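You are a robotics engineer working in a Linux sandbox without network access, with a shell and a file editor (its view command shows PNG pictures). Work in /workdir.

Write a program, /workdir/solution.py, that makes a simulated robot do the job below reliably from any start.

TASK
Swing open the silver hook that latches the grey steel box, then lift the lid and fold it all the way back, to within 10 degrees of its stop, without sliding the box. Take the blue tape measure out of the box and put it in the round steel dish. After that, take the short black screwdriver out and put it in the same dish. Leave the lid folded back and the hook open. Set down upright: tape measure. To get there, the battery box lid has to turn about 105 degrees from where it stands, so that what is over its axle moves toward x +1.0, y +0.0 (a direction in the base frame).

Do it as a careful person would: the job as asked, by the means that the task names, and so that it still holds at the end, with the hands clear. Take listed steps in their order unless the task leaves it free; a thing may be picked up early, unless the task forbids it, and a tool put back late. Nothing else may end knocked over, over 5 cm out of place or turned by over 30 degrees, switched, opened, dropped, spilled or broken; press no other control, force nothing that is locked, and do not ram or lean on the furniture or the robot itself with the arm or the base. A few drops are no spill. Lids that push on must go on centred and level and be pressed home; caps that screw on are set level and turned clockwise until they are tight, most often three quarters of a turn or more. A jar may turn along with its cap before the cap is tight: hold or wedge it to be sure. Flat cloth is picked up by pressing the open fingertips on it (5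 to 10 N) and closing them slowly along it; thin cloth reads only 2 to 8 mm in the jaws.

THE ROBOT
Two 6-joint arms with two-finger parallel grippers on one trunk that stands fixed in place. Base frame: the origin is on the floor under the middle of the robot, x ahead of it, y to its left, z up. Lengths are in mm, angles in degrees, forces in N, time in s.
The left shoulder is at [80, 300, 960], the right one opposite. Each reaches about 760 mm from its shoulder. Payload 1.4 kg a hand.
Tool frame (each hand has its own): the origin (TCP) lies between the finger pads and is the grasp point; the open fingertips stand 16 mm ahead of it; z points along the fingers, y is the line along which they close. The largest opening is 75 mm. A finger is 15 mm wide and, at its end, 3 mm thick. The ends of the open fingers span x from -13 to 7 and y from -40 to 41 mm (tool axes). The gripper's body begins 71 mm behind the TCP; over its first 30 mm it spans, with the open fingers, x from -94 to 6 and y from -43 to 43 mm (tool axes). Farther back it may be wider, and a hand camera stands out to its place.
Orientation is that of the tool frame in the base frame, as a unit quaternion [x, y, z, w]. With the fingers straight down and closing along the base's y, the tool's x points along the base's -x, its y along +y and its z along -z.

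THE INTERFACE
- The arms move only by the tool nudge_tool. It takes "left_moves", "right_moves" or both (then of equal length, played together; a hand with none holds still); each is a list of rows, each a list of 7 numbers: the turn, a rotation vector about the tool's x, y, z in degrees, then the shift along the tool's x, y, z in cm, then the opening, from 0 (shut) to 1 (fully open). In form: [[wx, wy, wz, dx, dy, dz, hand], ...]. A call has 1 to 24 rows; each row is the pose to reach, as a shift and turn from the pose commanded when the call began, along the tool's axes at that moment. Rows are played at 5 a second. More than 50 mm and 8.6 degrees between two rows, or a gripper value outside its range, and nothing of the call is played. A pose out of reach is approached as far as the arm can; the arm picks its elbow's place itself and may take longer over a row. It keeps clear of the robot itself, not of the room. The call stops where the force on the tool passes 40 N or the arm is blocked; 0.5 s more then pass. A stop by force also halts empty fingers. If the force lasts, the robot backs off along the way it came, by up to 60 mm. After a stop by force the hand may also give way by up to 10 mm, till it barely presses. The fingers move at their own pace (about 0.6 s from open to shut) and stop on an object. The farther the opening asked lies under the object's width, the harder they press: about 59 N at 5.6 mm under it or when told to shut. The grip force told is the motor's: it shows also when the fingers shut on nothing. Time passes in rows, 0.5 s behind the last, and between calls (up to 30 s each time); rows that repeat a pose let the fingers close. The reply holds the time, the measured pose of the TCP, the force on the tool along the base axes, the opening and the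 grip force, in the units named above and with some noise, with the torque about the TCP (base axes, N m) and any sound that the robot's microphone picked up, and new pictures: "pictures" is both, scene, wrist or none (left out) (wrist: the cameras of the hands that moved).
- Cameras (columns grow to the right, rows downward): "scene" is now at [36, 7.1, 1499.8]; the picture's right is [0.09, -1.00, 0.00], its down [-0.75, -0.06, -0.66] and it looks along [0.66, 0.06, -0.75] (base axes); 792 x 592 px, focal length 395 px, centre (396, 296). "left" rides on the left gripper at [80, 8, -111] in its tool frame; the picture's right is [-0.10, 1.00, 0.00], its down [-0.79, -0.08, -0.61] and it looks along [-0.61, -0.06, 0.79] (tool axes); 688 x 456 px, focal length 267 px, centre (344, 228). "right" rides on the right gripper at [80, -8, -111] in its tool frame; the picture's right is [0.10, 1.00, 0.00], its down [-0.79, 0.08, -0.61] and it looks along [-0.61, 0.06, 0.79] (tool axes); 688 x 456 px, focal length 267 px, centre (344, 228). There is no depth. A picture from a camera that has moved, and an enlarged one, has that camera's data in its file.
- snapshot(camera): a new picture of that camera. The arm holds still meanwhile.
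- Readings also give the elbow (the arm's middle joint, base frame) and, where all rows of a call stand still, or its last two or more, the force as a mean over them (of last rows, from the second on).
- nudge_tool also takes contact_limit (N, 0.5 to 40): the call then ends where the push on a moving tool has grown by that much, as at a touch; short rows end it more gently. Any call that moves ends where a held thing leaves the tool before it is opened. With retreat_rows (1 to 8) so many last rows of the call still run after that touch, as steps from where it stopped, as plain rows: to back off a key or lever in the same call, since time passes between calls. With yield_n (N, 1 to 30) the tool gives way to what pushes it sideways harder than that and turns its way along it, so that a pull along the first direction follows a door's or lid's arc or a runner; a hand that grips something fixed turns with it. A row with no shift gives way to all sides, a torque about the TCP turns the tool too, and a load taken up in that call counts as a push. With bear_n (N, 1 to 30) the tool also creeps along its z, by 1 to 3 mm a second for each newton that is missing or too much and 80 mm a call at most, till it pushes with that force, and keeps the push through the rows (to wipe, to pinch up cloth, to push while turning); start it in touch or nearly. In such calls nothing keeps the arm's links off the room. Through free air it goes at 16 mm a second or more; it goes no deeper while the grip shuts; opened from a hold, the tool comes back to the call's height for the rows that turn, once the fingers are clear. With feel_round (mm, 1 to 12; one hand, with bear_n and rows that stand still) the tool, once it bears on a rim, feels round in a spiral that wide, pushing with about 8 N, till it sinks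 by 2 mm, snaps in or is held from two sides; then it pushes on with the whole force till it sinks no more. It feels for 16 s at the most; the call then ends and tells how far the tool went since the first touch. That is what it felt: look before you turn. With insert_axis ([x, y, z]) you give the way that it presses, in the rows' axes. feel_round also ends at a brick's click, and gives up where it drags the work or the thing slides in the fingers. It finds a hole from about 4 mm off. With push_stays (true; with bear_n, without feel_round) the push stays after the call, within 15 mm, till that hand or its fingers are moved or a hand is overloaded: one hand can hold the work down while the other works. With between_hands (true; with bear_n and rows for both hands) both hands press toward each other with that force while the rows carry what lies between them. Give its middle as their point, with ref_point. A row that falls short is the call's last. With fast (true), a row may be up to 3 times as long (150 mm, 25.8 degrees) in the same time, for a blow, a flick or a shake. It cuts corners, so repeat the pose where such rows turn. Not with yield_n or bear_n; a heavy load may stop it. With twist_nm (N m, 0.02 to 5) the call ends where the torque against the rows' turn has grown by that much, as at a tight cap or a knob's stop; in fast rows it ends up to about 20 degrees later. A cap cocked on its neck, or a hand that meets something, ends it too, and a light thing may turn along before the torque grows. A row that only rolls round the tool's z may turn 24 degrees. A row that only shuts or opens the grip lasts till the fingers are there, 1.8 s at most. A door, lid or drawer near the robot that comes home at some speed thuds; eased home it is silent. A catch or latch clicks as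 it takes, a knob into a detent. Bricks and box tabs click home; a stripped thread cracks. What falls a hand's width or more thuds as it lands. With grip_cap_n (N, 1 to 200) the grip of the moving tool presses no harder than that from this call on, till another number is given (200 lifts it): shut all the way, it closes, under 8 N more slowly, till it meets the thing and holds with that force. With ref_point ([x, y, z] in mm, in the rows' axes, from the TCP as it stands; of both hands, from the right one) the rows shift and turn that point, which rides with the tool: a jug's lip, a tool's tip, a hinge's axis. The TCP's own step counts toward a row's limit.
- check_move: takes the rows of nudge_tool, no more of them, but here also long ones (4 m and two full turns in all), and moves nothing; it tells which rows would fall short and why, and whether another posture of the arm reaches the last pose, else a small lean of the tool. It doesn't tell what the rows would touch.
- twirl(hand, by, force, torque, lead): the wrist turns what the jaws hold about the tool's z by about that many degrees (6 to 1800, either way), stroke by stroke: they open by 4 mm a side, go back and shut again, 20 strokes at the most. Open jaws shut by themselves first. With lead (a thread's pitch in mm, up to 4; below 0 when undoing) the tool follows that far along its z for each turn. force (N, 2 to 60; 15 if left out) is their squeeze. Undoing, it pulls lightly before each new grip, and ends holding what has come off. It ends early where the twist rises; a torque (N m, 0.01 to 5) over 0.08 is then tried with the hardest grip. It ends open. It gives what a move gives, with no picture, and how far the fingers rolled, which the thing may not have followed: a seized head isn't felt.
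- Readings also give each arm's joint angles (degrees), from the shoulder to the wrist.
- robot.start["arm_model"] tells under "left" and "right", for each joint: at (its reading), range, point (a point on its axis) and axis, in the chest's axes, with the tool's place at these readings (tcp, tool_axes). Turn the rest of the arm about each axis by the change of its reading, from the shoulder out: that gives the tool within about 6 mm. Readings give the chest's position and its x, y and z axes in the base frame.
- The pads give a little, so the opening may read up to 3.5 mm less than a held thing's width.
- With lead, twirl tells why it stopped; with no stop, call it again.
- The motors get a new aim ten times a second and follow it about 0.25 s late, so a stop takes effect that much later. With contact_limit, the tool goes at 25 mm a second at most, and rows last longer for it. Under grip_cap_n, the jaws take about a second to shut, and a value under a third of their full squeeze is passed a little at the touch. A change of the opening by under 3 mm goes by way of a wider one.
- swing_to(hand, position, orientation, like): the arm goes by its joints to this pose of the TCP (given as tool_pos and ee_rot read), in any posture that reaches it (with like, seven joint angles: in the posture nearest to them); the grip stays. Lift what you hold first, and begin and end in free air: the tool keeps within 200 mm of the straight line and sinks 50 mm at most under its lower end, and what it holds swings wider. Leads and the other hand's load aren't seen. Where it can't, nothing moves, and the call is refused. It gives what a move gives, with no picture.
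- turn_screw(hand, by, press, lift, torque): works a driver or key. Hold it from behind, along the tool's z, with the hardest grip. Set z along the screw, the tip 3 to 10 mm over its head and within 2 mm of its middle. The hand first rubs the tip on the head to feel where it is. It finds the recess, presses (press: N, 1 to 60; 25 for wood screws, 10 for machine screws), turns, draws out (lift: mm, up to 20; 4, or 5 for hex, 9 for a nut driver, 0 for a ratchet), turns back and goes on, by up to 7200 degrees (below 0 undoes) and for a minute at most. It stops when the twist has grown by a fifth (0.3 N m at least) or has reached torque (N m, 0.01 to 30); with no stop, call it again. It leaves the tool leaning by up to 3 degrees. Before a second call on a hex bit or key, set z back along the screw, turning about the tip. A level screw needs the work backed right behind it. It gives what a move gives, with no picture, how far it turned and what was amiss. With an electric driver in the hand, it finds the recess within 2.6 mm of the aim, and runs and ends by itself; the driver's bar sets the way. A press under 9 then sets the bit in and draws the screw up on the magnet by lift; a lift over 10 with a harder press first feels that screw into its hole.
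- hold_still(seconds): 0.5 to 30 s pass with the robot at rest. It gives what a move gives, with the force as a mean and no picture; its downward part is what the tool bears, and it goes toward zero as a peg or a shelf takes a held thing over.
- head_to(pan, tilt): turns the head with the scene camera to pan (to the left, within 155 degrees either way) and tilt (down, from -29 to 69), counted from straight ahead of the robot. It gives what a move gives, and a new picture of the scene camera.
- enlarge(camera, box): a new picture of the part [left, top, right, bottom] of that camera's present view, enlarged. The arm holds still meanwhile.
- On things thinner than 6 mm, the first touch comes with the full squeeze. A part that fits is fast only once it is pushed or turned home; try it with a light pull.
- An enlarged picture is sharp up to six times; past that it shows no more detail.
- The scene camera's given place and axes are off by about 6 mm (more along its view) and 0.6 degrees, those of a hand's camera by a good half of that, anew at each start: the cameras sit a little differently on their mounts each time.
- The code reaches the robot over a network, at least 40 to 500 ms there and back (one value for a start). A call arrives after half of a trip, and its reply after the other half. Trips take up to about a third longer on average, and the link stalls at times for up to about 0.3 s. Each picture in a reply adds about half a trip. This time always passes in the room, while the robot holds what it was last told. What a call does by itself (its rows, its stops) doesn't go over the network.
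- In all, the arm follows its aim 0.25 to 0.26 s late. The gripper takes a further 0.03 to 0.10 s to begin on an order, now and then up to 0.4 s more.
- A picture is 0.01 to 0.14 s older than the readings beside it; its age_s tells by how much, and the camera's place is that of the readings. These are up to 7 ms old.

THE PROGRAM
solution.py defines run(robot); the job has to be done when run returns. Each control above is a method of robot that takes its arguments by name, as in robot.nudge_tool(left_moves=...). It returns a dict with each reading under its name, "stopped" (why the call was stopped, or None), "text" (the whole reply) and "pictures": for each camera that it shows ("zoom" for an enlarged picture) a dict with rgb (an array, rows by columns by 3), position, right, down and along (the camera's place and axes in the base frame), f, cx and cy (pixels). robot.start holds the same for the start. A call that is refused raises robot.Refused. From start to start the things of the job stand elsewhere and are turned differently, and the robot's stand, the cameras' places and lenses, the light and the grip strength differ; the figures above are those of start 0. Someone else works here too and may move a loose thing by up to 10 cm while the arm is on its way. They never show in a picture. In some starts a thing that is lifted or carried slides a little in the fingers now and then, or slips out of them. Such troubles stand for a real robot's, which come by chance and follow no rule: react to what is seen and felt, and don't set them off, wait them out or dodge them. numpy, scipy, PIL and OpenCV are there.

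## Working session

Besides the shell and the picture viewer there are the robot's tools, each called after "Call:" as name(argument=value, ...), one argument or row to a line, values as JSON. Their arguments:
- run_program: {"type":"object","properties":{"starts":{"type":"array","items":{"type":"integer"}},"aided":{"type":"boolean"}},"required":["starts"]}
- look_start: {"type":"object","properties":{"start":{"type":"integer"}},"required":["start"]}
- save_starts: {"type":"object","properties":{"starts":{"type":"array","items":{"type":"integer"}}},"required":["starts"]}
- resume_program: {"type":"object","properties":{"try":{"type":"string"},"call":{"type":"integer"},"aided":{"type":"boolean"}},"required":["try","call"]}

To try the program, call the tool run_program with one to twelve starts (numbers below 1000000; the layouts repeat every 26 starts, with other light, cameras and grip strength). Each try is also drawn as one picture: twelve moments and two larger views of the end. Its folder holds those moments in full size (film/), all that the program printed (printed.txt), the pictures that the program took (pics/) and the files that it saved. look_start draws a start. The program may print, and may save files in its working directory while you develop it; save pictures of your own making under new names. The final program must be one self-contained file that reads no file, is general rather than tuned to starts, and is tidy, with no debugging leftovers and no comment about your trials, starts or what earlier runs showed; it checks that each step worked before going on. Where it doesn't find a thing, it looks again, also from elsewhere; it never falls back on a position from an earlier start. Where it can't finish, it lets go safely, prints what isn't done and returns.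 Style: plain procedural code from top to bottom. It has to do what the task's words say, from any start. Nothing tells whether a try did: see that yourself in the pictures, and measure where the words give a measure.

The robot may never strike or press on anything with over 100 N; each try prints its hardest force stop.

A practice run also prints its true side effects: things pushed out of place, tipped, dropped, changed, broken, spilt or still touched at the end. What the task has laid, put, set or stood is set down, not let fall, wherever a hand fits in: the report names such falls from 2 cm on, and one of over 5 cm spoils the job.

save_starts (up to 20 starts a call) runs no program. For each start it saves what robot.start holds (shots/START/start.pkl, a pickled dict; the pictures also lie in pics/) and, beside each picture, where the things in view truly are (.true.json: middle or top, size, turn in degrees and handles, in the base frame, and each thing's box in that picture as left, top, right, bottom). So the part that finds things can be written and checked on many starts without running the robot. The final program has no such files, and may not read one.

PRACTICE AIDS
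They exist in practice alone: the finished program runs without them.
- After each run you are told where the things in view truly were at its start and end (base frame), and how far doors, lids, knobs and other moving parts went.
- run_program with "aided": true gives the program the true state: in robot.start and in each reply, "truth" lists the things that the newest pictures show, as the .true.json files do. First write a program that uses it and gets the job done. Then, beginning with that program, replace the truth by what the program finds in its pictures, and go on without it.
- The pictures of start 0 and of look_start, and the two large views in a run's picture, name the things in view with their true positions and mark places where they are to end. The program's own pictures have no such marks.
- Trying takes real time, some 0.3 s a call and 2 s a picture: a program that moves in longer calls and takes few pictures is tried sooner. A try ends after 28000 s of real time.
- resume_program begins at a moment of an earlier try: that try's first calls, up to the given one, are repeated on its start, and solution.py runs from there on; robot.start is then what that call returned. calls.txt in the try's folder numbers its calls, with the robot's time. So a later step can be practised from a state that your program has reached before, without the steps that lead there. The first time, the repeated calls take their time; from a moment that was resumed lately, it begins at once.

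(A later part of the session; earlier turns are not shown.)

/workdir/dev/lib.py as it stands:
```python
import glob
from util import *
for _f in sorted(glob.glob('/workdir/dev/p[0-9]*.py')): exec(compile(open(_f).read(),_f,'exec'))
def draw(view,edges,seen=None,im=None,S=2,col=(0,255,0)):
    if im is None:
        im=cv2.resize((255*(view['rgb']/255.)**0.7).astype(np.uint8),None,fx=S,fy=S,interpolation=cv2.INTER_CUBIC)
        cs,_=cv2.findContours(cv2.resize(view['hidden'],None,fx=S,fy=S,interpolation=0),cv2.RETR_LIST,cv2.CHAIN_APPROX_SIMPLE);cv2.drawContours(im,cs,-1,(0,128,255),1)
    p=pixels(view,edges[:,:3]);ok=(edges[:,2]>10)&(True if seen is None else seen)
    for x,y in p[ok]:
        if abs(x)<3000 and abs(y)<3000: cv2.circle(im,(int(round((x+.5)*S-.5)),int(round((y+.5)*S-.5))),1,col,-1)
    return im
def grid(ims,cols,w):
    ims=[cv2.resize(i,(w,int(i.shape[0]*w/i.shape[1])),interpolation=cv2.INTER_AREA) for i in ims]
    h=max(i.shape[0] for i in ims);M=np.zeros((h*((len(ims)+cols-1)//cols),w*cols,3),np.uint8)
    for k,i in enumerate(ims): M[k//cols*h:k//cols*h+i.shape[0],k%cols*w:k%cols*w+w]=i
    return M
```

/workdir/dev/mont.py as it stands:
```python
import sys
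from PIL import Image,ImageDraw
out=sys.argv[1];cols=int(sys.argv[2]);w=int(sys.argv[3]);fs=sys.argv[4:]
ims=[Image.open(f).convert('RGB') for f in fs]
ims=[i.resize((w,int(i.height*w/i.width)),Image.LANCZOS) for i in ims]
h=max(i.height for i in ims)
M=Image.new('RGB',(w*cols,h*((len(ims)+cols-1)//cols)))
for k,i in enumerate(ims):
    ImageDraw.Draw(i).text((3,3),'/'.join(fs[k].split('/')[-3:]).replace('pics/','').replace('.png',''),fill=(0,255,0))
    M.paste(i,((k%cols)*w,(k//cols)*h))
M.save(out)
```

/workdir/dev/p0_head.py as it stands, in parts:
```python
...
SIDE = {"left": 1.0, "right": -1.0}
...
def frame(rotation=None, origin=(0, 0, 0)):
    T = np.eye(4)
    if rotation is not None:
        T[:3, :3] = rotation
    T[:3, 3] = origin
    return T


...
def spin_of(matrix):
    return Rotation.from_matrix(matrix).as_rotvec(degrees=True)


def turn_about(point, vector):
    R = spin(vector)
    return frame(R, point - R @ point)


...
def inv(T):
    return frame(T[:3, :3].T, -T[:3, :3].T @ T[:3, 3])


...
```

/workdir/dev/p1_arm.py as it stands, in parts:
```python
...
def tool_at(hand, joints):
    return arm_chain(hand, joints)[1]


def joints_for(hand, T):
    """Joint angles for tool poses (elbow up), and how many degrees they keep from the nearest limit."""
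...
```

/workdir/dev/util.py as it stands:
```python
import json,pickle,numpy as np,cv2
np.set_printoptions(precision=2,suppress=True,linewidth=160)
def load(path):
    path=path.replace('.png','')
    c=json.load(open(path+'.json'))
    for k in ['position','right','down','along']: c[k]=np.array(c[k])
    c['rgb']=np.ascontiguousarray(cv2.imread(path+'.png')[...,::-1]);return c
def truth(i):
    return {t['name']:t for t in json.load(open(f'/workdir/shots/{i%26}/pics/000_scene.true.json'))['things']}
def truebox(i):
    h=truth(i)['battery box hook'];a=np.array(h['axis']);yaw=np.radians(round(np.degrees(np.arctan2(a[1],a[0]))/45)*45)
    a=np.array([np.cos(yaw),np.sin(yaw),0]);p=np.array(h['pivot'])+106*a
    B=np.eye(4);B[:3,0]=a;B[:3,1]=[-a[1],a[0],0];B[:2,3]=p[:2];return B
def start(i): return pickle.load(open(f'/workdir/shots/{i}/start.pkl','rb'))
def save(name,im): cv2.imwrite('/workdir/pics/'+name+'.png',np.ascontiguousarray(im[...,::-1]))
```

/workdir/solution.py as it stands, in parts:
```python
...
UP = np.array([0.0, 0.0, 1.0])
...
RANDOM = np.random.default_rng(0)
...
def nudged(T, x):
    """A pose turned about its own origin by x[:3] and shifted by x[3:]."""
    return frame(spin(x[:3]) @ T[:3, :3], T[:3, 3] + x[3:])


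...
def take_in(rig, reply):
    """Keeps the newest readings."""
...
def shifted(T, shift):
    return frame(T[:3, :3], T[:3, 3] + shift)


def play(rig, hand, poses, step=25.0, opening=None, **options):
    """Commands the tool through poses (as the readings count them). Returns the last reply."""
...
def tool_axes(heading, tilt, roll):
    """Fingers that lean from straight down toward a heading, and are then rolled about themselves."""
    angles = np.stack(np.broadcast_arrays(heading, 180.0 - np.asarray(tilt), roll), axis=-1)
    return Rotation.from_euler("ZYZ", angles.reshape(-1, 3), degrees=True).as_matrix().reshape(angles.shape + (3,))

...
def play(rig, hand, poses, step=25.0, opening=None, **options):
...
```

```bash
cd /workdir/runs; for r in 008_start3 008_start6 008_start4; do echo == $r; grep -B2 "open_lid" $r/log.txt | grep -v "^--\|free_path\|TEXT" | cut -c1-130 | sed 's/  */ /g' | head -34; done
```

```text
== 008_start3
[41 78s] glide<come_up_to l at [-125.9 92.6 892.7] lag [-1.9 0.4 4.7] F [-3.9 2.5 3.1] w 0.0 38.4 
[42 79s] settle<come_up_to l at [-123.5 91.5 889.7] lag [-1.7 -0.3 4.5] F [-2.1 0.5 3.3] w 0.0 38.6 
[43 81s] glide<open_lid l at [-121.8 93.3 917.9] lag [ -5.3 0.7 -24.1] F [ 2.1 -3.4 -9.4] w 0.0 38.8 
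[44 83s] glide<open_lid l at [-101.6 94.4 966.7] lag [ -5.5 1.3 -26. ] F [-0.3 -2.6 -7.5] w 0.0 38.4 
[45 84s] glide<open_lid l at [ -76. 94.2 1008.5] lag [ -3.4 0.7 -24.8] F [-0.8 -1.1 -4.1] w 0.0 38.5 
[46 86s] glide<open_lid l at [ -41.6 92.6 1050.9] lag [ -4.2 -1.2 -14.6] F [-5. 2. -3.4] w 0.0 38.7 
[47 88s] glide<open_lid l at [ 3. 93.3 1083.7] lag [-2.4 -0.9 -4.2] F [-7.4 3.5 -2.1] w 0.0 38.8 
[48 89s] glide<open_lid l at [ 50.6 95.6 1103. ] lag [-2.8 1. 6.7] F [-10.6 5.1 -0.9] w 0.0 38.8 
[49 91s] glide<open_lid l at [ 94.6 92.9 1124.2] lag [-6.2 -2.1 35. ] F [-9.4 3.1 1.7] w 0.0 38.3 
[50 92s] glide<open_lid l at [ 67.8 92.9 1115.9] lag [ 2.8 0.2 -3.7] F [ 9.5 -6.8 -0.3] w 0.0 38.8 
[64 126s] glide<come_up_to l at [-125.7 92.1 891.6] lag [-1.7 -0.1 3.5] F [-4.6 3.4 3.8] w 0.2 36.0 
[65 126s] settle<come_up_to l at [-123.8 92.4 887.1] lag [-1.5 -0. 2.8] F [-3.1 1.6 2.3] w 0.2 36.0 
[66 128s] glide<open_lid l at [-120.6 93.9 922.7] lag [ -4.1 1.3 -19.3] F [ 1.3 -2.7 -7.9] w 0.2 35.4 
[67 130s] glide<open_lid l at [-101.6 93.5 968.4] lag [ -5.6 0.4 -24.3] F [-3.6 -0.7 -3.2] w 0.2 36.2 
[68 132s] glide<open_lid l at [ -76.5 93.6 1010.1] lag [ -4.4 0.1 -22.7] F [-3.5 0.8 -4.6] w 0.2 35.5 
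[69 133s] glide<open_lid l at [ -41.1 93.8 1053.1] lag [ -3.7 -0. -12.4] F [-5.8 2.2 -1.4] w 0.2 35.6 
[70 135s] glide<open_lid l at [ 2.2 94.4 1084.3] lag [-3.4 0.2 -3.3] F [-6.7 3.3 0.4] w 0.2 35.9 
[71 137s] glide<open_lid l at [ 51. 96.1 1101.4] lag [-2.7 1.5 6.1] F [-8.4 4.1 -1. ] w 0.2 35.9 
[72 139s] glide<open_lid l at [ 94.9 94.1 1114. ] lag [-6. -0.9 24.5] F [-12.2 5.6 0.8] w 0.2 35.5 
[73 140s] glide<open_lid l at [ 68. 92.5 1110.3] lag [ 2.8 -1.5 0.3] F [10.3 -5.6 -0.9] w 0.2 35.9 
[91 174s] settle<come_up_to l at [-125.6 91.8 891.4] lag [-6.8 -2.9 7. ] F [-6.5 0.6 2.9] w 0.0 37.6 
[92 175s] settle<come_up_to l at [-125.6 91.8 891.4] lag [-6.8 -2.9 7. ] F [-8. 0.8 4.3] w 0.0 37.2 
[93 177s] glide<open_lid l at [-122.9 93.5 919.4] lag [ -6.3 0.9 -22.6] F [-2.7 0.1 -6. ] w 0.0 36.9 
[94 179s] glide<open_lid l at [-104.4 92.8 973.9] lag [ -9.2 -0.2 -18.3] F [-4.7 -1. -5.5] w 0.0 37.7 
[95 180s] glide<open_lid l at [ -73. 92.9 1019.2] lag [ -4.8 -0.6 -10.2] F [-5.7 1.7 -2.9] w 0.0 37.5 
[96 182s] glide<open_lid l at [ -38.1 93.9 1053.4] lag [-4. 0.1 -7.7] F [-7.7 4. -1.7] w 0.0 37.4 
[97 184s] glide<open_lid l at [ 3.1 94.2 1077.8] lag [-4.3 -0. -6. ] F [-8.6 3.7 -0.8] w 0.0 37.4 
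[98 185s] glide<open_lid l at [ 50.3 95.3 1099.5] lag [-3.1 0.7 3.5] F [-8.2 3.7 -1.5] w 0.0 38.0 
[99 187s] glide<open_lid l at [ 98.4 96.2 1096.4] lag [-2.4 1.2 4.9] F [-9.9 4.9 -1.5] w 0.0 37.3 
[100 188s] glide<open_lid l at [ 71.9 95.4 1086.4] lag [ 3.4 -0.8 -7.3] F [10.8 -5.6 0.8] w 0.0 37.4 
== 008_start6
[56 94s] glide<come_up_to r at [-126.5 90.4 890.4] lag [-2.1 0.4 2. ] F [-3.4 -1.1 0.7] w 0.2 38.2 
[57 95s] settle<come_up_to r at [-124.7 90.3 887.2] lag [-2.3 -0.1 0.7] F [-4.8 -0. 3. ] w 0.2 38.4 
[58 97s] glide<open_lid r at [-129.6 89.8 917.2] lag [-12.2 -0.7 -24.3] F [-1.5 -0.5 -5.5] w 0.2 38.5 
[59 99s] glide<open_lid r at [-108.5 95.8 957.8] lag [-17.2 4.5 -35.4] F [-5.7 -0.8 -3.2] w 0.2 38.5 
[60 101s] glide<open_lid r at [ -75.6 94. 1012.4] lag [ -6.8 2. -19.9] F [-4.6 0. -3.6] w 0.2 38.3 
[61 102s] glide<open_lid r at [ -43.2 93. 1049.2] lag [ -6.3 0.3 -17. ] F [-5.5 -1. -1.4] w 0.2 38.0 
[62 104s] glide<open_lid r at [ 0.5 92.5 1076.5] lag [ -4.3 -1. -12.7] F [-6. -0.5 -1.3] w 0.2 38.5 
[63 106s] glide<open_lid r at [ 49.1 92.9 1094.4] lag [-3. -1.3 -6.7] F [-5.4 -1. 0.5] w 0.2 38.8 
[64 107s] glide<open_lid r at [ 100. 91.2 1099.2] lag [-0.7 -3.8 -1.1] F [-5.2 -1.4 1.1] w 0.2 38.9 
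[65 109s] glide<open_lid r at [ 74.8 89.9 1093. ] lag [ 4.7 -1.4 -3.8] F [ 5.1 -0.5 -0.5] w 0.2 38.4 
== 008_start4
[44 79s] glide<come_up_to l at [-124.9 93.8 892.1] lag [-2.2 -1.2 4.1] F [-2.5 -1.5 0.4] w 0.3 40.8 
[45 79s] settle<come_up_to l at [-122.1 93.4 887.4] lag [-1.9 -2.2 3.2] F [-3.2 -1.6 2.5] w 0.3 40.5 
[46 81s] glide<open_lid l at [-120.9 94.3 915.9] lag [ -5.3 -0.2 -26.1] F [ 0.8 2.6 -6.7] w 0.3 40.6 
[47 83s] glide<open_lid l at [-104.5 95. 969.9] lag [ -8.5 1.3 -23. ] F [-7.8 -0. -3.2] w 0.3 40.7 
[48 84s] glide<open_lid l at [ -74.5 94.2 1021.8] lag [-4.4 1. -9.4] F [-7.2 -3. -0.8] w 0.3 40.8 
[49 86s] glide<open_lid l at [ -38.8 93.4 1056.9] lag [-4.2 0.8 -4.5] F [-6.6 -3.1 -0.5] w 0.3 40.7 
[50 88s] glide<open_lid l at [ 3.4 93. 1081.5] lag [-4.3 1. -0.4] F [-7.9 -4.1 -0.3] w 0.3 40.3 
[51 89s] glide<open_lid l at [ 50.2 91.5 1095.1] lag [-3.3 0.1 3.4] F [-9. -3.8 -0.7] w 0.3 40.7 
[52 91s] glide<open_lid l at [ 96.5 89.9 1097.6] lag [-3.1 -1. 7. ] F [-10.1 -3.7 0.2] w 0.3 40.7 
[53 92s] glide<open_lid l at [ 70.3 81.3 1085.1] lag [ 2.7 -1. -9.5] F [11.1 4.1 -0.8] w 0.3 40.1 
```

```bash
cd /workdir/dev; python3 - <<'E'
import pickle,numpy as np
np.set_printoptions(precision=1,suppress=True,linewidth=200)
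for run in ("008_start3",):
    d=pickle.load(open(f"../runs/{run}/dev.pkl","rb"))["log"]
    for l in [l for l in d if "open_lid" in l[1]][:8]+[l for l in d if "open_lid" in l[1]][-4:]: print(l[3],"e",l[3]-l[4])
E
grep -n "fit locate_hand" ../runs/008_start3/log.txt | sed -n 4,10p | cut -c1-140;  grep -n "fit locate_hand" ../runs/008_start6/log.txt | sed -n 6,9p | cut -c1-140; grep "fit_box_from_head" ../runs/008_start6/log.txt | tail -4; ls ../runs/008_start3/film
```

```text
[ 43.5  37.9 121.4 -60.1 141.2 -85.6] e [-0.5 -2.2 -0.4 -2.  -0.5 -1. ]
[ 41.2  31.8 118.  -53.7 137.4 -88.2] e [-0.4 -1.8 -1.1 -1.7 -0.6 -0.9]
[ 38.8  29.1 112.4 -47.5 133.6 -90. ] e [-0.3 -1.7 -0.9 -1.7 -0.9 -0.6]
[ 35.6  30.3 103.3 -41.7 129.  -91.4] e [-0.5 -0.4 -1.1 -1.2 -0.7 -0.6]
[ 32.3  34.9  91.6 -36.3 124.3 -92.4] e [-0.3  0.2 -0.5 -0.8 -0.4 -0.4]
[ 29.   42.9  77.3 -31.6 119.6 -93.2] e [-0.1  1.  -0.3 -0.4 -0.3 -0.6]
[ 26.3  53.8  60.8 -27.3 115.4 -93.6] e [-0.5  1.8  1.3  1.3 -0.7  0.3]
[ 28.3  45.2  72.8 -35.2 117.6 -94.1] e [ 0.2 -0.9  0.6  0.3  0.1  0.2]
[ 31.9  36.2  86.4 -28.4 124.8 -90.6] e [-0.4  0.3 -1.  -0.6 -0.8 -0.4]
[ 28.9  44.1  71.5 -23.1 120.4 -91.6] e [-0.2  0.8 -0.7  0.2 -0.4 -0.5]
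[ 26.2  55.6  53.  -17.7 116.3 -92.3] e [ 0.   1.  -0.9  0.2 -0.  -0.4]
[ 27.6  47.   68.5 -24.7 117.7 -91.9] e [ 0.1 -1.1  0.8 -0.2  0.2 -0.1]
59:[35 68s]   fit locate_hand [-2.  -2.7  1.1 -2.1 -7.8  7.1] share 0.99 n 292 se [0.1 0.1 0.1 0.5 0.5 0.3]
65:[39 76s]   fit locate_hand [ -2.4  -2.5   0.9 -10.5  -3.3   7.7] share 1.00 n 160 se [0.2 0.3 0.3 0.8 0.6 0.4]
89:[58 115s]   fit locate_hand [-2.  -2.6  1.  -2.3 -8.8  6.9] share 0.99 n 294 se [0.1 0.1 0.1 0.5 0.5 0.3]
95:[62 123s]   fit locate_hand [ -2.7  -2.9   0.6 -12.1  -3.1   7.6] share 1.00 n 208 se [0.1 0.1 0.3 0.4 0.5 0.3]
118:[81 161s]   fit locate_hand [ -2.   -6.    0.9 -10.4  -9.6   4.1] share 0.87 n 286 se [0.1 0.1 0.2 0.5 0.8 0.2]
124:[85 168s]   fit locate_hand [ -2.7  -5.9  -0.1 -18.   -3.1   5.6] share 0.92 n 208 se [0.1 0.1 0.3 0.5 0.5 0.3]
168:[110 217s]   fit locate_hand [-0.5 -2.   0.9 -0.3 -2.4  1.6] share 0.93 n 196 se [0.2 0.2 0.2 0.4 1.1 0.5]
80:[50 85s]   fit locate_hand [ 1.4  1.7 -1.2 -2.3 -4.   0.9] share 0.96 n 272 se [0.1 0.1 0.1 0.3 0.6 0.3]
86:[54 92s]   fit locate_hand [ 1.6  1.5 -0.2 -0.6 -7.5  3.5] share 0.94 n 203 se [0.1 0.2 0.2 0.5 0.4 0.3]
126:[75 138s]   fit locate_hand [ 2.2  0.3 -2.5 -1.1 -4.6 -1.3] share 0.80 n 284 se [0.1 0.1 0.2 0.6 0.8 0.3]
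133:[78 142s]   fit locate_hand [ 2.2  1.  -2.   0.8 -4.4 -1.3] share 0.95 n 107 se [0.2 0.1 0.3 1.4 1.5 0.1]
[9 26s]   fit_box_from_head (array([433. ,   2.7,  44.7]), 0.92, 400, ()) cpu 0.9
[9 26s]   fit_box_from_head (array([432.9,   2.7, 224.7]), 0.88, 365, ()) cpu 0.8
[69 118s]   fit_box_from_head (array([437.5,  11.6,  42.7]), 0.75, 401, (0.0, 0.3)) cpu 0.7
[69 118s]   fit_box_from_head (array([435.4,  10. ,  42.7]), 0.93, 750, (105.0, 0.3)) cpu 1.5
00_0s.png
01_18s.png
02_38s.png
03_55s.png
04_81s.png
05_98s.png
06_130s.png
07_149s.png
08_187s.png
09_213s.png
10_273s.png
11_317s.png
```

```bash
cd /workdir/runs; ls 008_start6/film; sed -n '/plan_lid/,/find_thing/p' 008_start6/log.txt | sed 's/  */ /g' | cut -c1-120 | grep -v "open_lid\|hand_view\|plan_lid"; python3 ../dev/mont.py /workdir/pics/m.png 2 700 008_start3/film/04_81s.png 008_start3/film/06_130s.png 008_start6/film/0[45]_*.png
```

```text
00_0s.png
01_26s.png
02_38s.png
03_62s.png
04_85s.png
05_102s.png
06_122s.png
07_147s.png
08_182s.png
09_231s.png
10_263s.png
11_299s.png
[48 83s] set_fingers<look_at_front r at [-169.8 -19.9 874.9] lag [-1.2 0.2 -0.2] F [-3. 0.1 0. ] w 74.8 0.1 
[48 83s] free_path 3 cpu 0.1
[49 85s] travel<look_at_front r at [-166.2 94.1 923.6] lag [ 2.8 -0.9 3.6] F [ 0.4 -1. 4.1] w 74.8 0.1 
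[50 85s] fit locate_hand [ 1.4 1.7 -1.2 -2.3 -4. 0.9] share 0.96 n 272 se [0.1 0.1 0.1 0.3 0.6 0.3]
[51 87s] set_fingers<come_up_to r at [-165.7 94.9 921.1] lag [ 2.4 -1.2 2. ] F [ 1.3 -0.5 1.7] w 0.2 38.6 
[51 87s] free_path 3 cpu 0.2
[52 91s] travel<come_up_to r at [-165.2 88.2 890.6] lag [ 4.2 -1.8 2.2] F [1.6 0.6 4.3] w 0.2 39.3 
[53 92s] glide<come_up_to r at [-150.8 89.6 887.8] lag [-2.4 -0.4 -0.6] F [-2.7 -2.5 3.9] w 0.2 38.7 
[54 92s] fit locate_hand [ 1.6 1.5 -0.2 -0.6 -7.5 3.5] share 0.94 n 203 se [0.1 0.2 0.2 0.5 0.4 0.3]
[55 93s] settle<come_up_to r at [-147.9 88.9 889.5] lag [ 1. -2.1 2.9] F [ 0.3 -2.8 5.1] w 0.2 39.2 
[56 94s] glide<come_up_to r at [-126.5 90.4 890.4] lag [-2.1 0.4 2. ] F [-3.4 -1.1 0.7] w 0.2 38.2 
[57 95s] settle<come_up_to r at [-124.7 90.3 887.2] lag [-2.3 -0.1 0.7] F [-4.8 -0. 3. ] w 0.2 38.4 
[65 109s] free_path 2 cpu 0.0
[67 117s] travel<park r at [-788.9 -42. 1042.4] lag [-1.4 -1.1 -7.2] F [ 0.1 -0.9 -2.7] w 0.2 38.8 
[68 118s] TRUTH {' lid': 105.0, 'tape': '[-11, -50, 764, -90] tilt 1', 'stub': '[-10, 60, 764, -90] tilt 0', 'stee': '[-
[68 118s] face cpu 0.1
[69 118s] head_view cpu 0.1
[69 118s] fit_box_from_head (array([437.5, 11.6, 42.7]), 0.75, 401, (0.0, 0.3)) cpu 0.7
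[69 118s] fit_box_from_head (array([435.4, 10. , 42.7]), 0.93, 750, (105.0, 0.3)) cpu 1.5
[70 122s] face cpu 0.1
[71 122s] head_view cpu 0.1
[71 122s] fit_thing ('tape', array([-10.7, -50.3, 764.4, 89.3]), 0.85) cpu 0.1
[71 122s] fit_thing ('tape', array([-10.2, -50.9, 764. , 89.2]), 0.86) cpu 0.1
[71 122s] fit_thing ('tape', array([-25.5, 163.7, 764. , 4.4]), 0.13) cpu 0.1
[71 122s] fit_thing ('tape', array([-46.8, 38.4, 764.1, 84.3]), 0.32) cpu 0.1
[71 122s] find_thing ('tape measure', array([-10.2, -50.9, 764. , 89.2])) cpu 1.9
```

View /workdir/pics/m.png

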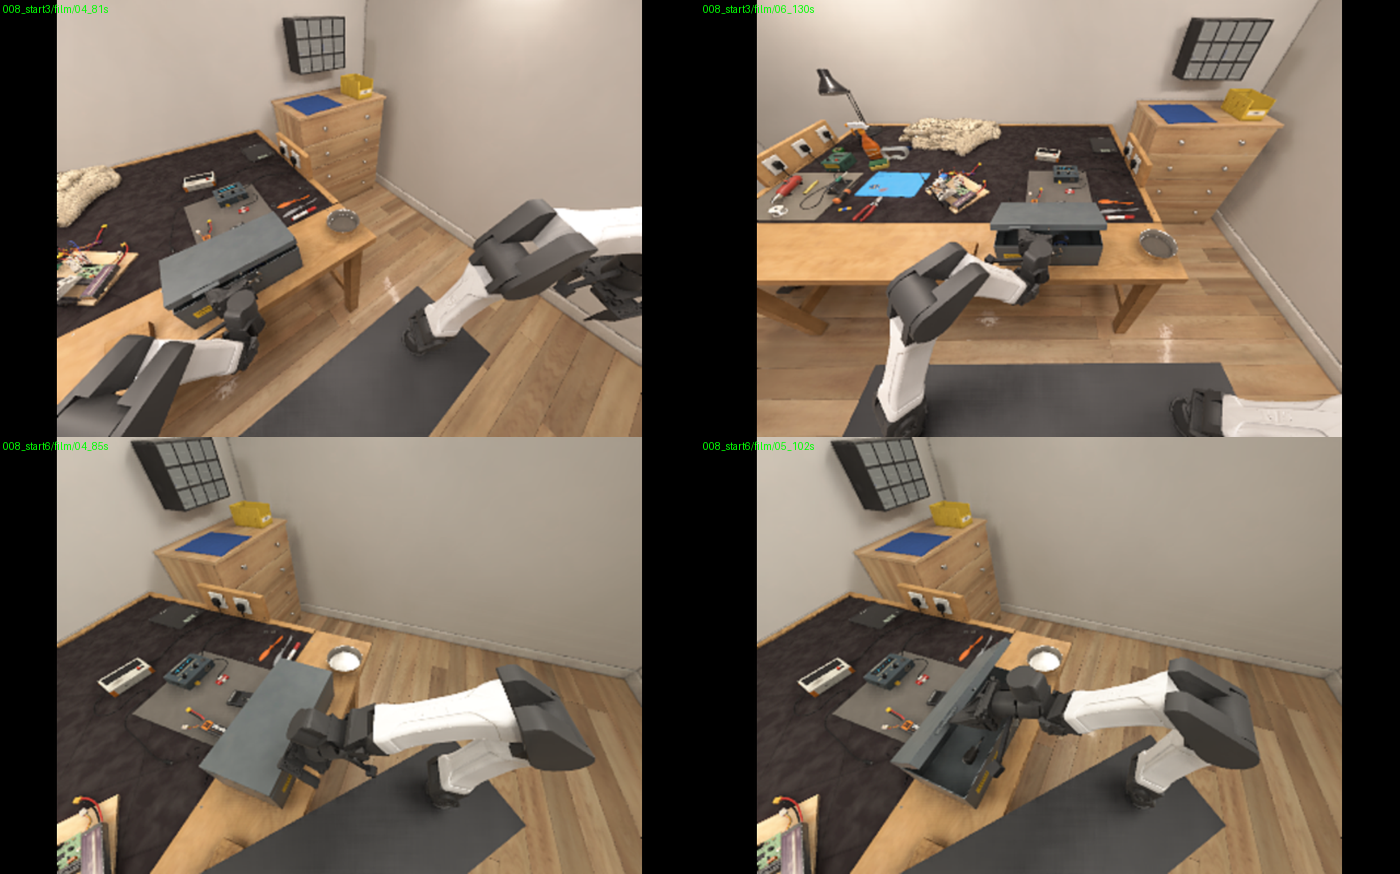

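```bash
cd /workdir/dev; cat > t_stiff.py <<'E'
from lib import *
import re
def jac(hand,q):
    T=tool_at(hand,q);J=np.zeros((6,6))
    for j in range(6):
        d=np.zeros(6);d[j]=0.01;S=tool_at(hand,q+d)
        J[:3,j]=(S[:3,3]-T[:3,3])/np.radians(0.01)/1000;J[3:,j]=spin_of(S[:3,:3]@T[:3,:3].T)/0.01
    return J
def rows(run):
    d=pickle.load(open(f"../runs/{run}/dev.pkl","rb"));L=d["log"]
    B=[v[2]["box"] for v in d["views"] if v[2]["box"] is not None][0]
    Fs=[np.array(re.search(r" F \[(.*?)\]",l).group(1).split(),float) for l in open(f"../runs/{run}/log.txt") if " lag [" in l]
    return [(l,B[:3,:3]@F) for l,F in list(zip(L,Fs))[4:]]
if __name__=="__main__":
  for run in ("008_start0","008_start3","008_start4","008_start6"):
    A=[];b=[]
    for (hand,who,q0,qc,q),F in rows(run):
        J=jac(hand,q);M=np.linalg.inv(J.T)[:3]
        if np.abs(M).max()>15 or np.abs(qc-q).max()>4: continue
        A.append(-M*np.radians(qc-q));b.append(F)
    A=np.vstack(A);b=np.concatenate(b);k=np.linalg.lstsq(A,b,rcond=None)[0]
    print(run,len(b),"kp",k,"res",np.std(A@k-b),np.std(b))
E
python3 t_stiff.py
```

```text
008_start0 189 kp [ 41.78  24.89   9.34 -11.71   6.37  24.82] res 2.7010607612091135 2.99581265338399
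008_start3 261 kp [ 42.1   48.47  19.26 -16.87  29.54  23.12] res 2.7669340712508994 3.814682984675117
008_start4 282 kp [ 54.36  35.51   2.3   -1.64   3.86 -13.17] res 2.713210915029724 3.2874555250724113
008_start6 231 kp [25.33 46.94 29.38 -6.44 -5.73 14.34] res 2.0110106310261098 3.061769694367276
```

```bash
cd /workdir/dev; python3 - <<'E'
from t_stiff import *
from scipy.optimize import least_squares
for run in ("007_start1","008_start0","008_start3","008_start4","008_start6"):
    R=[r for r in rows(run) if np.abs(r[0][3]-r[0][4]).max()<4]
    Js=[jac(l[0],l[4]) for l,F in R];Ms=[np.linalg.inv(J.T)[:3] for J in Js]
    C=[tool_at(l[0],l[3]) for l,F in R]
    def res(x):
        out=[]
        for (l,F),M,T in zip(R,Ms,C):
            o=x[6:12] if l[0]=="left" else x[12:]
            p=np.array([395,300*SIDE[l[0]],888.])
            qc=joints_for(l[0],frame(None,o[3:])@turn_about(p,o[:3])@T)[0]
            out.append(-M@(x[:6]*np.radians(qc-l[4]))-F)
        return np.r_[np.concatenate(out),x[6:]*0.2]
    s=least_squares(res,np.r_[80,80,80,30,30,20,np.zeros(12)],loss="soft_l1",diff_step=None,x_scale=np.r_[[20]*6,[1]*12],max_nfev=15)
    print(run,len(R),"kp",s.x[:6],"L",s.x[6:12],"R",s.x[12:],"res",np.std(s.fun))
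for i in range(6):
    s=start(i);print(s["left_tool_pos"],s["left_ee_rot"],s["right_tool_pos"],s["right_ee_rot"],s["left_joint angles"])
E
```

```text
007_start1 123 kp [ 12.14  26.62  -0.58 -12.17  10.71   9.21] L [ 0.06  0.04  0.94  1.63  4.34 -1.14] R [ 2.19 -0.1  -1.34 -1.04  1.59 -5.99] res 2.7472322662302164
008_start0 80 kp [79.95 79.87 76.54 27.4  29.8  19.98] L [ 0.07 -0.12  0.11  0.11 -0.02 -0.05] R [0. 0. 0. 0. 0. 0.] res 9.24179332265762
008_start3 103 kp [ 59.84  41.94  11.4  -18.84  16.02  14.06] L [ 0.52  0.15 -0.1   1.08 -0.12  0.45] R [-0.71 -0.28  0.14  1.27 -0.09  0.13] res 2.882497293530391
008_start4 96 kp [ 50.28  45.4    4.21   1.49   1.17 -20.04] L [-0.18 -0.23 -0.27  4.1  -2.3   2.96] R [ 1.13  0.14  0.06 -1.24  3.76 -2.65] res 2.8701728891320135
008_start6 78 kp [21.18 40.95 28.35 -4.61 -7.48 16.45] L [ 0.  0. -0.  0. -0. -0.] R [-0.37 -0.11  0.33  0.75  1.11  0.26] res 1.982519697598038
[394.1, 297.2, 888.2] [0.006, 1.0, -0.004, -0.006] [397.1, -303.0, 884.2] [0.0, 1.0, -0.003, 0.0] [0.4, 26.6, 0.0, 92.8, 61.3, 89.7, -0.3]
[397.7, 299.3, 884.6] [0.003, 1.0, -0.002, 0.001] [397.8, -301.1, 884.3] [0.0, 1.0, 0.002, 0.001] [0.0, 26.8, 0.0, 93.2, 59.8, 89.7, -0.3]
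[396.5, 302.0, 885.2] [0.001, 1.0, 0.002, -0.001] [397.4, -302.4, 884.3] [-0.001, 1.0, -0.004, 0.0] [-0.2, 26.7, 0.0, 93.2, 60.1, 90.2, -0.3]
[395.2, 300.7, 889.3] [0.0, 1.0, -0.003, -0.003] [396.5, -299.0, 884.2] [-0.002, 1.0, 0.003, -0.001] [-0.3, 26.5, 0.0, 92.7, 61.3, 89.6, -0.3]
[398.9, 300.9, 885.3] [0.0, 1.0, -0.004, 0.004] [396.4, -300.6, 884.2] [0.0, 1.0, 0.003, -0.002] [-0.3, 26.7, 0.0, 93.2, 59.7, 89.6, -0.3]
[397.4, 301.3, 885.6] [0.002, 1.0, 0.003, 0.001] [307.9, -297.8, 884.8] [-0.004, 1.0, 0.004, 0.005] [-0.1, 26.7, 0.0, 93.1, 60.1, 90.3, -0.3]
```

```bash
cd /workdir/dev; cat p[0-9]*.py > ../solution.py; cat >> ../solution.py <<'E'

def run(robot):
    import pickle
    world = {"box": None, "lid": 0.0, "hook": 0.0, "dish": None, "things": {}, "joints": {}}
    rig = {"robot": robot, "world": world, "read": {}, "width": {}, "force": {}, "head_error": np.eye(4),
           "opening": {hand: 0 for hand in SIDE}, "held": {hand: None for hand in SIDE}, "bias": {hand: np.zeros(6) for hand in SIDE}}
    take_in(rig, robot.start)
    rig["command"] = dict(rig["read"])
    hand = "right"; log = []
    def note(r, tag):
        log.append((tag, rig["command"][hand], rig["read"][hand], world["joints"][hand], r[hand + "_ft_force"], r[hand + "_torque"]))
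    def swing(T):
        r = take_in(rig, robot.swing_to(hand=hand, position=T[:3, 3].tolist(), orientation=Rotation.from_matrix(T[:3, :3]).as_quat().tolist(), like=np.insert(joints_for(hand, T)[0], 2, 0).tolist()))
        rig["command"][hand] = T
        print(r["text"][:700])
        note(r, "swing")
    play(rig, hand, [shifted(rig["command"][hand], 110 * UP)])
    for tilt, roll, y in ((10, 0, -130), (50, 90, -100)):
        T = frame(tool_axes(20, tilt, roll), (480, y, 1000))
        swing(T)
        for k in range(22):
            note(play(rig, hand, [nudged(T, RANDOM.normal(size=6) * (1.5, 1.5, 1.5, 9, 9, 9))] * 3), "free")
        for z in list(range(935, 875, -8)) + list(range(885, 945, 12)):
            note(play(rig, hand, [frame(T[:3, :3], (480, y, z))] * 3), "press")
        play(rig, hand, [T])
    pickle.dump(log, open("probe.pkl", "wb"))
E
```

```text
(no output)
```

Call:
run_program(
  starts=[1],
  aided=true,
)

```text
start 1: the program crashed; ended at 2 s after 2 calls; force stops 0; side effects: none; picture: runs/009_start1/film.png
truly, at the start (base frame, mm): battery box hook middle [401.0, -7.0, 880.0], turned to 0.0 degrees (shut 0.0, open 70.0); battery box lid middle [508.0, 1.0, 904.0], turned to -0.0 degrees (shut 0.0, open 105.0); steel parts dish middle [514.0, -420.0, 781.0], turned -12.0 degrees; sanding block middle [480.0, 350.0, 775.0], turned -90.0 degrees; marker pen middle [668.0, -340.0, 769.0], turned -87.0 degrees; 4 mm hex key middle [680.0, 185.0, 762.0], turned -70.0 degrees; steel battery box middle [510.0, 0.0, 821.0], turned -90.0 degrees; grey propeller middle [722.0, -350.0, 765.0], turned -84.0 degrees; orange propeller middle [782.0, -345.0, 765.0], turned -94.0 degrees; big battery middle [780.0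, 420.0, 781.0], turned 148.0 degrees; small battery middle [735.0, 70.0, 778.0], turned 178.0 degrees; cell checker middle [732.0, -60.0, 773.0], turned -82.0 degrees; logger's USB plug middle [807.0, 201.0, 764.0], turned 96.0 degrees; spinner nut middle [752.0, 561.0, 874.0], turned -134.0 degrees; black propeller middle [761.0, 553.0, 874.0], turned -134.0 degrees; motor bell middle [777.0, 537.0, 874.0], turned to 0.0 degrees (shut 0.0, open 360.0)
truly, at the end (base frame, mm): battery box hook middle [401.0, -7.0, 880.0], turned to 0.0 degrees (shut 0.0, open 70.0); battery box lid middle [508.0, 1.0, 904.0], turned to -0.0 degrees (shut 0.0, open 105.0); dish top [514.0, -420.0, 774.0], turned -12.0 degrees; steel parts dish middle [514.0, -420.0, 781.0], turned -12.0 degrees; sanding block middle [480.0, 350.0, 775.0], turned -90.0 degrees; 4 mm hex key middle [680.0, 185.0, 762.0], turned -70.0 degrees; steel battery box middle [510.0, 0.0, 821.0], turned -90.0 degrees; marker pen middle [668.0, -340.0, 769.0], turned -87.0 degrees; grey propeller middle [722.0, -350.0, 765.0], turned -84.0 degrees; big battery middle [780.0, 420.0, 781.0], turned 148.0 degrees; small battery middle [735.0, 70.0, 778.0], turned 178.0 degrees; logger's USB plug middle [807.0, 201.0, 764.0], turned 96.0 degrees; spinner nut middle [752.0, 561.0, 874.0], turned -134.0 degrees; black propeller middle [761.0, 553.0, 874.0], turned -134.0 degrees; motor bell middle [777.0, 537.0, 874.0], turned to 0.0 degrees (shut 0.0, open 360.0); orange propeller middle [782.0, -345.0, 765.0], turned -94.0 degrees
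truly, parts that move: battery box hook turns from 0 (shut) to 70 (open) degrees: 0 at the start, 0 to 0 on the way, 0 at the end; battery box lid turns from 0 (shut) to 105 (open) degrees: -0 at the start, -0 to -0 on the way, -0 at the end; motor bell turns from 0 (shut) to 360 (open) degrees: 0 at the start, 0 to 0 on the way, 0 at the end
Traceback (most recent call last):
  File "solution.py", line 1716, in run
    swing(T)
    ~~~~~^^^
  File "solution.py", line 1709, in swing
    r = take_in(rig, robot.swing_to(hand=hand, position=T[:3, 3].tolist(), orientation=Rotation.from_matrix(T[:3, :3]).as_quat().tolist(), like=np.insert(joints_for(hand, T)[0], 2, 0).tolist()))
                     ~~~~~~~~~~~~~~^^^^^^^^^^^^^^^^^^^^^^^^^^^^^^^^^^^^^^^^^^^^^^^^^^^^^^^^^^^^^^^^^^^^^^^^^^^^^^^^^^^^^^^^^^^^^^^^^^^^^^^^^^^^^^^^^^^^^^^^^^^^^^^^^^^^^^^^^^^^^^^^^^^^^^^^^^^^^^
Refused: it found no way there; nothing moved
```

```bash
cd /workdir; python3 - <<'E'
s=open('solution.py').read()
a=s.index('    def swing(T):');b=s.index('    play(rig, hand, [shifted(rig["command"][hand], 110')
s=s[:a]+'''    def swing(T):
        note(play(rig, hand, [T] * 3), "before")
        print("room", joints_for(hand, T), rig["read"][hand][:3, 3])
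        for extra in ({"like": np.insert(joints_for(hand, T)[0], 2, 0).tolist()}, {}):
            try:
                r = take_in(rig, robot.swing_to(hand=hand, position=T[:3, 3].tolist(), orientation=Rotation.from_matrix(T[:3, :3]).as_quat().tolist(), **extra))
                print(r["text"][:500])
                note(r, "swing")
                return
            except robot.Refused as e:
                print(list(extra), e)
'''+s[b:]
open('solution.py','w').write(s)
E
```

```text
(no output)
```

Call:
run_program(
  starts=[1],
  aided=true,
)

```text
start 1: the program ran to its end; ended at 102 s after 78 calls; force stops 0; side effects: none; picture: runs/010_start1/film.png
truly, at the start (base frame, mm): battery box hook middle [401.0, -7.0, 880.0], turned to 0.0 degrees (shut 0.0, open 70.0); battery box lid middle [508.0, 1.0, 904.0], turned to -0.0 degrees (shut 0.0, open 105.0); steel parts dish middle [514.0, -420.0, 781.0], turned -12.0 degrees; sanding block middle [480.0, 350.0, 775.0], turned -90.0 degrees; marker pen middle [668.0, -340.0, 769.0], turned -87.0 degrees; 4 mm hex key middle [680.0, 185.0, 762.0], turned -70.0 degrees; steel battery box middle [510.0, 0.0, 821.0], turned -90.0 degrees; grey propeller middle [722.0, -350.0, 765.0], turned -84.0 degrees; orange propeller middle [782.0, -345.0, 765.0], turned -94.0 degrees; big battery middle [780.0, 420.0, 781.0], turned 148.0 degrees; small battery middle [735.0, 70.0, 778.0], turned 178.0 degrees; cell checker middle [732.0, -60.0, 773.0], turned -82.0 degrees; logger's USB plug middle [807.0, 201.0, 764.0], turned 96.0 degrees; spinner nut middle [752.0, 561.0, 874.0], turned -134.0 degrees; black propeller middle [761.0, 553.0, 874.0], turned -134.0 degrees; motor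 bell middle [777.0, 537.0, 874.0], turned to 0.0 degrees (shut 0.0, open 360.0)
truly, at the end (base frame, mm): battery box hook middle [401.0, -7.0, 880.0], turned to 0.1 degrees (shut 0.0, open 70.0); battery box lid middle [508.0, 1.0, 904.0], turned to -0.0 degrees (shut 0.0, open 105.0); dish top [514.0, -420.0, 774.0], turned -12.0 degrees; steel parts dish middle [514.0, -420.0, 781.0], turned -12.0 degrees; sanding block middle [480.0, 350.0, 775.0], turned -90.0 degrees; steel battery box middle [510.0, 0.0, 821.0], turned -90.0 degrees; 4 mm hex key middle [680.0, 185.0, 762.0], turned -70.0 degrees; cell checker middle [732.0, -60.0, 773.0], turned -82.0 degrees; small battery middle [735.0, 70.0, 778.0], turned 178.0 degrees; marker pen middle [668.0, -340.0, 769.0], turned -87.0 degrees; big battery middle [780.0, 420.0, 781.0], turned 148.0 degrees; battery lead middle [828.0, 44.0, 774.0]; logger's USB plug middle [807.0, 201.0, 764.0], turned 96.0 degrees; spinner nut middle [752.0, 561.0, 874.0], turned -134.0 degrees; battery lead middle [829.0, 51.0, 774.0]; black propeller middle [761.0, 553.0, 874.0], turned -134.0 degrees
truly, parts that move: battery box hook turns from 0 (shut) to 70 (open) degrees: 0 at the start, 0 to 0.1 on the way, 0.1 at the end; battery box lid turns from 0 (shut) to 105 (open) degrees: -0 at the start, -0 to -0 on the way, -0 at the end; motor bell turns from 0 (shut) to 360 (open) degrees: 0 at the start, 0 to 0 on the way, 0 at the end
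room (array([21.97329161, 56.81573349, 13.76078511, 99.42929194, 90.3425928 ,
        1.94333604]), np.float64(-14.466025473619805)) [ 463.1 -162.4  999.7]
['like'] it found no way there; nothing moved
[] it found no way there; nothing moved
room (array([ 20.0495095 ,   3.55806683, 116.08518969,  10.35675401,
        90.03792648,  90.0318241 ]), np.float64(27.968175899220398)) [ 447.1 -131.9  980.3]
time: 54.7
left_tool_pos: [397.7, 299.3, 884.5]
left_ee_rot: [0.003, 1.0, -0.002, 0.001]
left_ft_force: [-0.1, -0.3, -0.3]
left_torque: [0.01, -0.04, -0.03]
left_grip_width: 75.0
left_gripper_force: 0.0
left_joint angles: [0.0, 26.8, 0.0, 93.2, 59.8, 89.7, -0.3]
left_elbow: [196.6, 301.2, 1196.1]
right_tool_pos: [479.5, -102.0, 1002.2]
right_ee_rot: [0.522, 0.739, 0.347, 0.247]
right_ft_force: [-5.3, -3.4, -0.9]
right_torque: [0.04, -0.07, -0.02]
right_grip_width: 0.1
right_gripper_force: 39.0
r
```

```bash
cd /workdir/dev; python3 - <<'E'
from t_stiff import *
L=pickle.load(open("../runs/010_start1/probe.pkl","rb"))
k=[i for i,l in enumerate(L) if l[0]=="swing"][0]
E=[];Tq=[]
for tag,C,R,q,F,M in L[k:]:
    qc,qr=joints_for("right",C)[0],joints_for("right",R)[0]
    tau=-jac("right",qr).T@np.r_[F,M]
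    E.append(qc-qr);Tq.append(tau)
    if tag!="free" or len(E)<8: print(tag[:2],"e",qc-qr,"tau",tau,"lag",(R-C)[:3,3].round(1),"F",F)
E=np.array(E);Tq=np.array(Tq)
for j in range(6):
    p=np.polyfit(np.radians(E[:,j]),Tq[:,j],1);print(j,p,np.std(np.polyval(p,np.radians(E[:,j]))-Tq[:,j]),"free |e|",np.abs(E[1:23,j]).mean(),E[1:23,j].mean())
print(np.array([joints_for("right",l[2])[0]-l[3] for l in L[k:]]).mean(0),np.array([joints_for("right",l[2])[0]-l[3] for l in L[k:]]).std(0))
E
```

```text
sw e [ 0.03  0.63 -0.44  0.23 -0.5  -0.2 ] tau [ 0.4  -0.06 -1.67 -1.03 -0.06  0.18] lag [-0.5 -2.   2.2] F [-5.3, -3.4, -0.9]
fr e [ 0.1   0.54 -0.78  0.53 -0.25  0.16] tau [-0.09 -0.26 -1.32 -0.8   0.06  0.19] lag [-1.1 -2.1 -0.1] F [-3.8, -1.7, -1.2]
fr e [ 0.07 -0.29  0.02  0.78  0.11 -0.25] tau [ 0.28  0.3   0.91  0.58 -0.06 -0.16] lag [2.6 0.8 0.6] F [2.4, 0.5, 0.8]
fr e [-0.45 -0.38 -0.07 -0.47 -0.24  0.2 ] tau [-0.39  0.35  1.25  0.71  0.16 -0.09] lag [-2.4  2.2 -5.2] F [2.9, 2.1, 1.3]
fr e [ 0.14  0.49  0.62 -0.7  -0.22 -0.31] tau [ 0.38  1.35  1.38  0.59 -0.09 -0.17] lag [ 1.3 -1.4  6.2] F [0.5, -0.5, 3.2]
fr e [-0.08 -0.33  0.08  0.25 -0.08  0.35] tau [ 0.24  0.09  0.99  0.64 -0.1  -0.1 ] lag [ 0.8  0.8 -1.2] F [3.3, 1.0, 0.4]
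fr e [-0.46  0.65 -0.93 -0.28 -0.61 -0.58] tau [-0.45  0.   -1.15 -0.77  0.2   0.07] lag [-5.1  0.3 -2.7] F [-4.4, -0.8, -0.1]
pr e [ 0.13  0.28  0.26 -0.05 -0.03 -0.05] tau [-0.3   0.28  0.05 -0.02  0.13 -0.  ] lag [ 1.7 -0.6  3.8] F [-0.9, 0.3, 0.8]
pr e [ 0.08  0.27  0.22 -0.   -0.07 -0.08] tau [-0.18  0.94  1.01  0.43  0.09 -0.09] lag [ 1.6 -0.3  3.6] F [0.5, 0.7, 2.3]
pr e [ 0.1   0.39  0.26 -0.35  0.   -0.02] tau [ 0.04  0.51  0.47  0.16  0.01 -0.05] lag [ 1.  -0.5  3.7] F [0.1, 0.0, 1.4]
pr e [ 0.13  0.75  0.45  0.2  -0.01 -0.06] tau [ 0.31  1.16  1.1   0.48 -0.08 -0.1 ] lag [3.8 0.2 9.6] F [0.5, -0.4, 2.8]
pr e [ 0.21  1.01  0.65  1.38  0.08 -0.09] tau [-0.24  1.9   1.81  0.83  0.14 -0.13] lag [ 8.1  1.4 16.9] F [0.4, 0.8, 4.4]
pr e [ 0.11  1.49  0.88  2.06  0.08 -0.06] tau [-0.13  1.42  1.27  0.59  0.1  -0.07] lag [11.   3.3 24.5] F [0.1, 0.3, 3.3]
pr e [ 0.22  1.6   1.09  3.53  0.28 -0.08] tau [ 0.17  2.69  2.19  1.07  0.05 -0.13] lag [15.8  4.7 31.9] F [-0.2, -0.5, 6.1]
pr e [ 0.13  1.77  1.4   4.65  0.15 -0.23] tau [ 0.03  2.59  2.38  1.19  0.06 -0.19] lag [20.1  6.6 39.2] F [0.7, 0.3, 5.6]
pr e [ 0.12  0.81  1.04  5.91  0.22 -0.28] tau [-0.1   1.52  1.65  0.91  0.03 -0.09] lag [20.   6.9 33.6] F [1.1, 0.8, 2.8]
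pr e [ 0.11  0.19  0.44  5.27  0.29 -0.41] tau [ 0.27  0.23  0.33  0.22 -0.11  0.04] lag [15.   5.4 22.5] F [0.6, -0.4, 0.2]
pr e [ 0.05 -0.15 -0.1   3.83  0.16 -0.51] tau [ 0.24 -0.33 -0.1   0.02 -0.14 -0.02] lag [ 8.9  3.3 11.2] F [0.7, -0.1, -1.1]
pr e [ 0.05 -0.65 -0.31  2.16  0.14 -0.32] tau [ 0.43 -0.46 -0.3  -0.08 -0.19  0.02] lag [3.6 1.3 0.1] F [0.6, -0.7, -1.3]
pr e [-0.1  -0.67 -0.57  0.71  0.1  -0.33] tau [-0.   -1.03 -2.22 -1.14  0.02  0.19] lag [-1.6  0.6 -6.6] F [-4.5, -2.1, -1.9]
0 [40.38  0.05] 0.2727425724858667 free |e| 0.20207349211070505 -0.10721617719938434
1 [55.78  0.11] 0.654535627071002 free |e| 0.464360224366501 -0.05590849025724434
2 [98.9   0.07] 0.6381044160046411 free |e| 0.4808966286739921 -0.10889525131022798
3 [6.29 0.  ] 0.6421341559969455 free |e| 0.4686641178457211 0.08160183335989644
4 [-8.25 -0.01] 0.1229261417936124 free |e| 0.25261741366879353 -0.1303684629104357
5 [9.11 0.  ] 0.12153680820025499 free |e| 0.2056920164448945 -0.015171923290638616
[-0.   -0.01  0.   -0.01  0.01  0.02] [0.03 0.04 0.07 0.1  0.07 0.06]
```

```bash
cd /workdir/dev; python3 - <<'E'
from t_stiff import *
L=pickle.load(open("../runs/010_start1/probe.pkl","rb"))
k=[i for i,l in enumerate(L) if l[0]=="swing"][0]
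Q=np.array([joints_for("right",l[2])[0] for l in L[k:k+23]]);C=np.array([joints_for("right",l[1])[0] for l in L[k:k+23]])
mv=np.diff(Q,axis=0);e=(C-Q)[1:]
for j in range(6):
    for s in (1,-1):
        m=s*mv[:,j]>0.15;o=np.argsort(s*mv[m,j]);print(j,s,"mv",(s*mv[m,j])[o].round(1),"\n      e",(s*e[m,j])[o])
E
```

```text
0 1 mv [0.2 0.4 0.9 1.  1.  1.6 1.6 2.  2.1 2.1 3.9] 
      e [-0.27  0.14  0.39  0.1  -0.04 -0.06  0.2  -0.23 -0.08 -0.07  0.15]
0 -1 mv [0.2 0.3 0.5 0.6 1.8 2.6 2.9 3.1 5.7] 
      e [0.11 0.42 0.26 0.45 0.13 0.26 0.46 0.25 0.08]
1 1 mv [0.4 0.9 2.5 2.9 3.1 4.3 4.4 4.8] 
      e [0.32 0.49 0.59 0.11 0.54 0.69 0.65 0.22]
1 -1 mv [0.4 1.3 1.4 1.9 3.2 3.5 3.9 6.6] 
      e [0.96 0.57 0.55 0.5  0.33 0.48 0.38 0.65]
2 1 mv [0.2 0.2 0.8 1.3 1.5 1.5 1.9 2.  2.6 3.9 6.1 6.4] 
      e [ 0.47  0.02  0.05  0.31  0.58  0.2   0.49  0.62  0.08  0.69 -0.07  0.53]
2 -1 mv [1.2 1.3 1.5 2.4 2.5 3.6 5.8 5.8 6.4] 
      e [ 0.83  0.71  0.63  0.24  0.93  0.75 -0.05  1.16  0.78]
3 1 mv [0.4 0.9 1.7 2.  2.9 4.5 4.5 5.1 6.3 7.9 8. ] 
      e [ 0.25  0.78  0.42 -0.01  0.82  1.11  0.67  0.53  0.55  0.6   0.32]
3 -1 mv [1.2 1.4 1.6 2.5 3.4 4.3 5.9 8.8 9.9] 
      e [0.28 0.39 0.33 0.55 0.7  0.47 0.16 0.23 0.48]
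4 1 mv [0.2 0.2 0.5 0.7 0.7 1.2 1.4 1.4 1.6 1.7 2.5 3. ] 
      e [-0.24  0.19 -0.14  0.06 -0.02 -0.08  0.05  0.15  0.78  0.11 -0.08 -0.03]
4 -1 mv [0.2 1.  1.6 2.2 2.4 3.3 4.7] 
      e [0.25 0.75 0.06 0.38 0.38 0.41 0.61]
5 1 mv [0.2 0.4 0.7 1.  1.2 1.2 1.2 1.2 1.4 2.6 3.2 3.2] 
      e [0.09 0.09 0.2  0.13 0.   0.33 0.11 0.16 0.35 0.43 0.   0.2 ]
5 -1 mv [0.4 0.4 0.6 1.  2.  2.4 2.9 3.3 5. ] 
      e [0.31 0.25 0.14 0.39 0.06 0.27 0.25 0.17 0.58]
```

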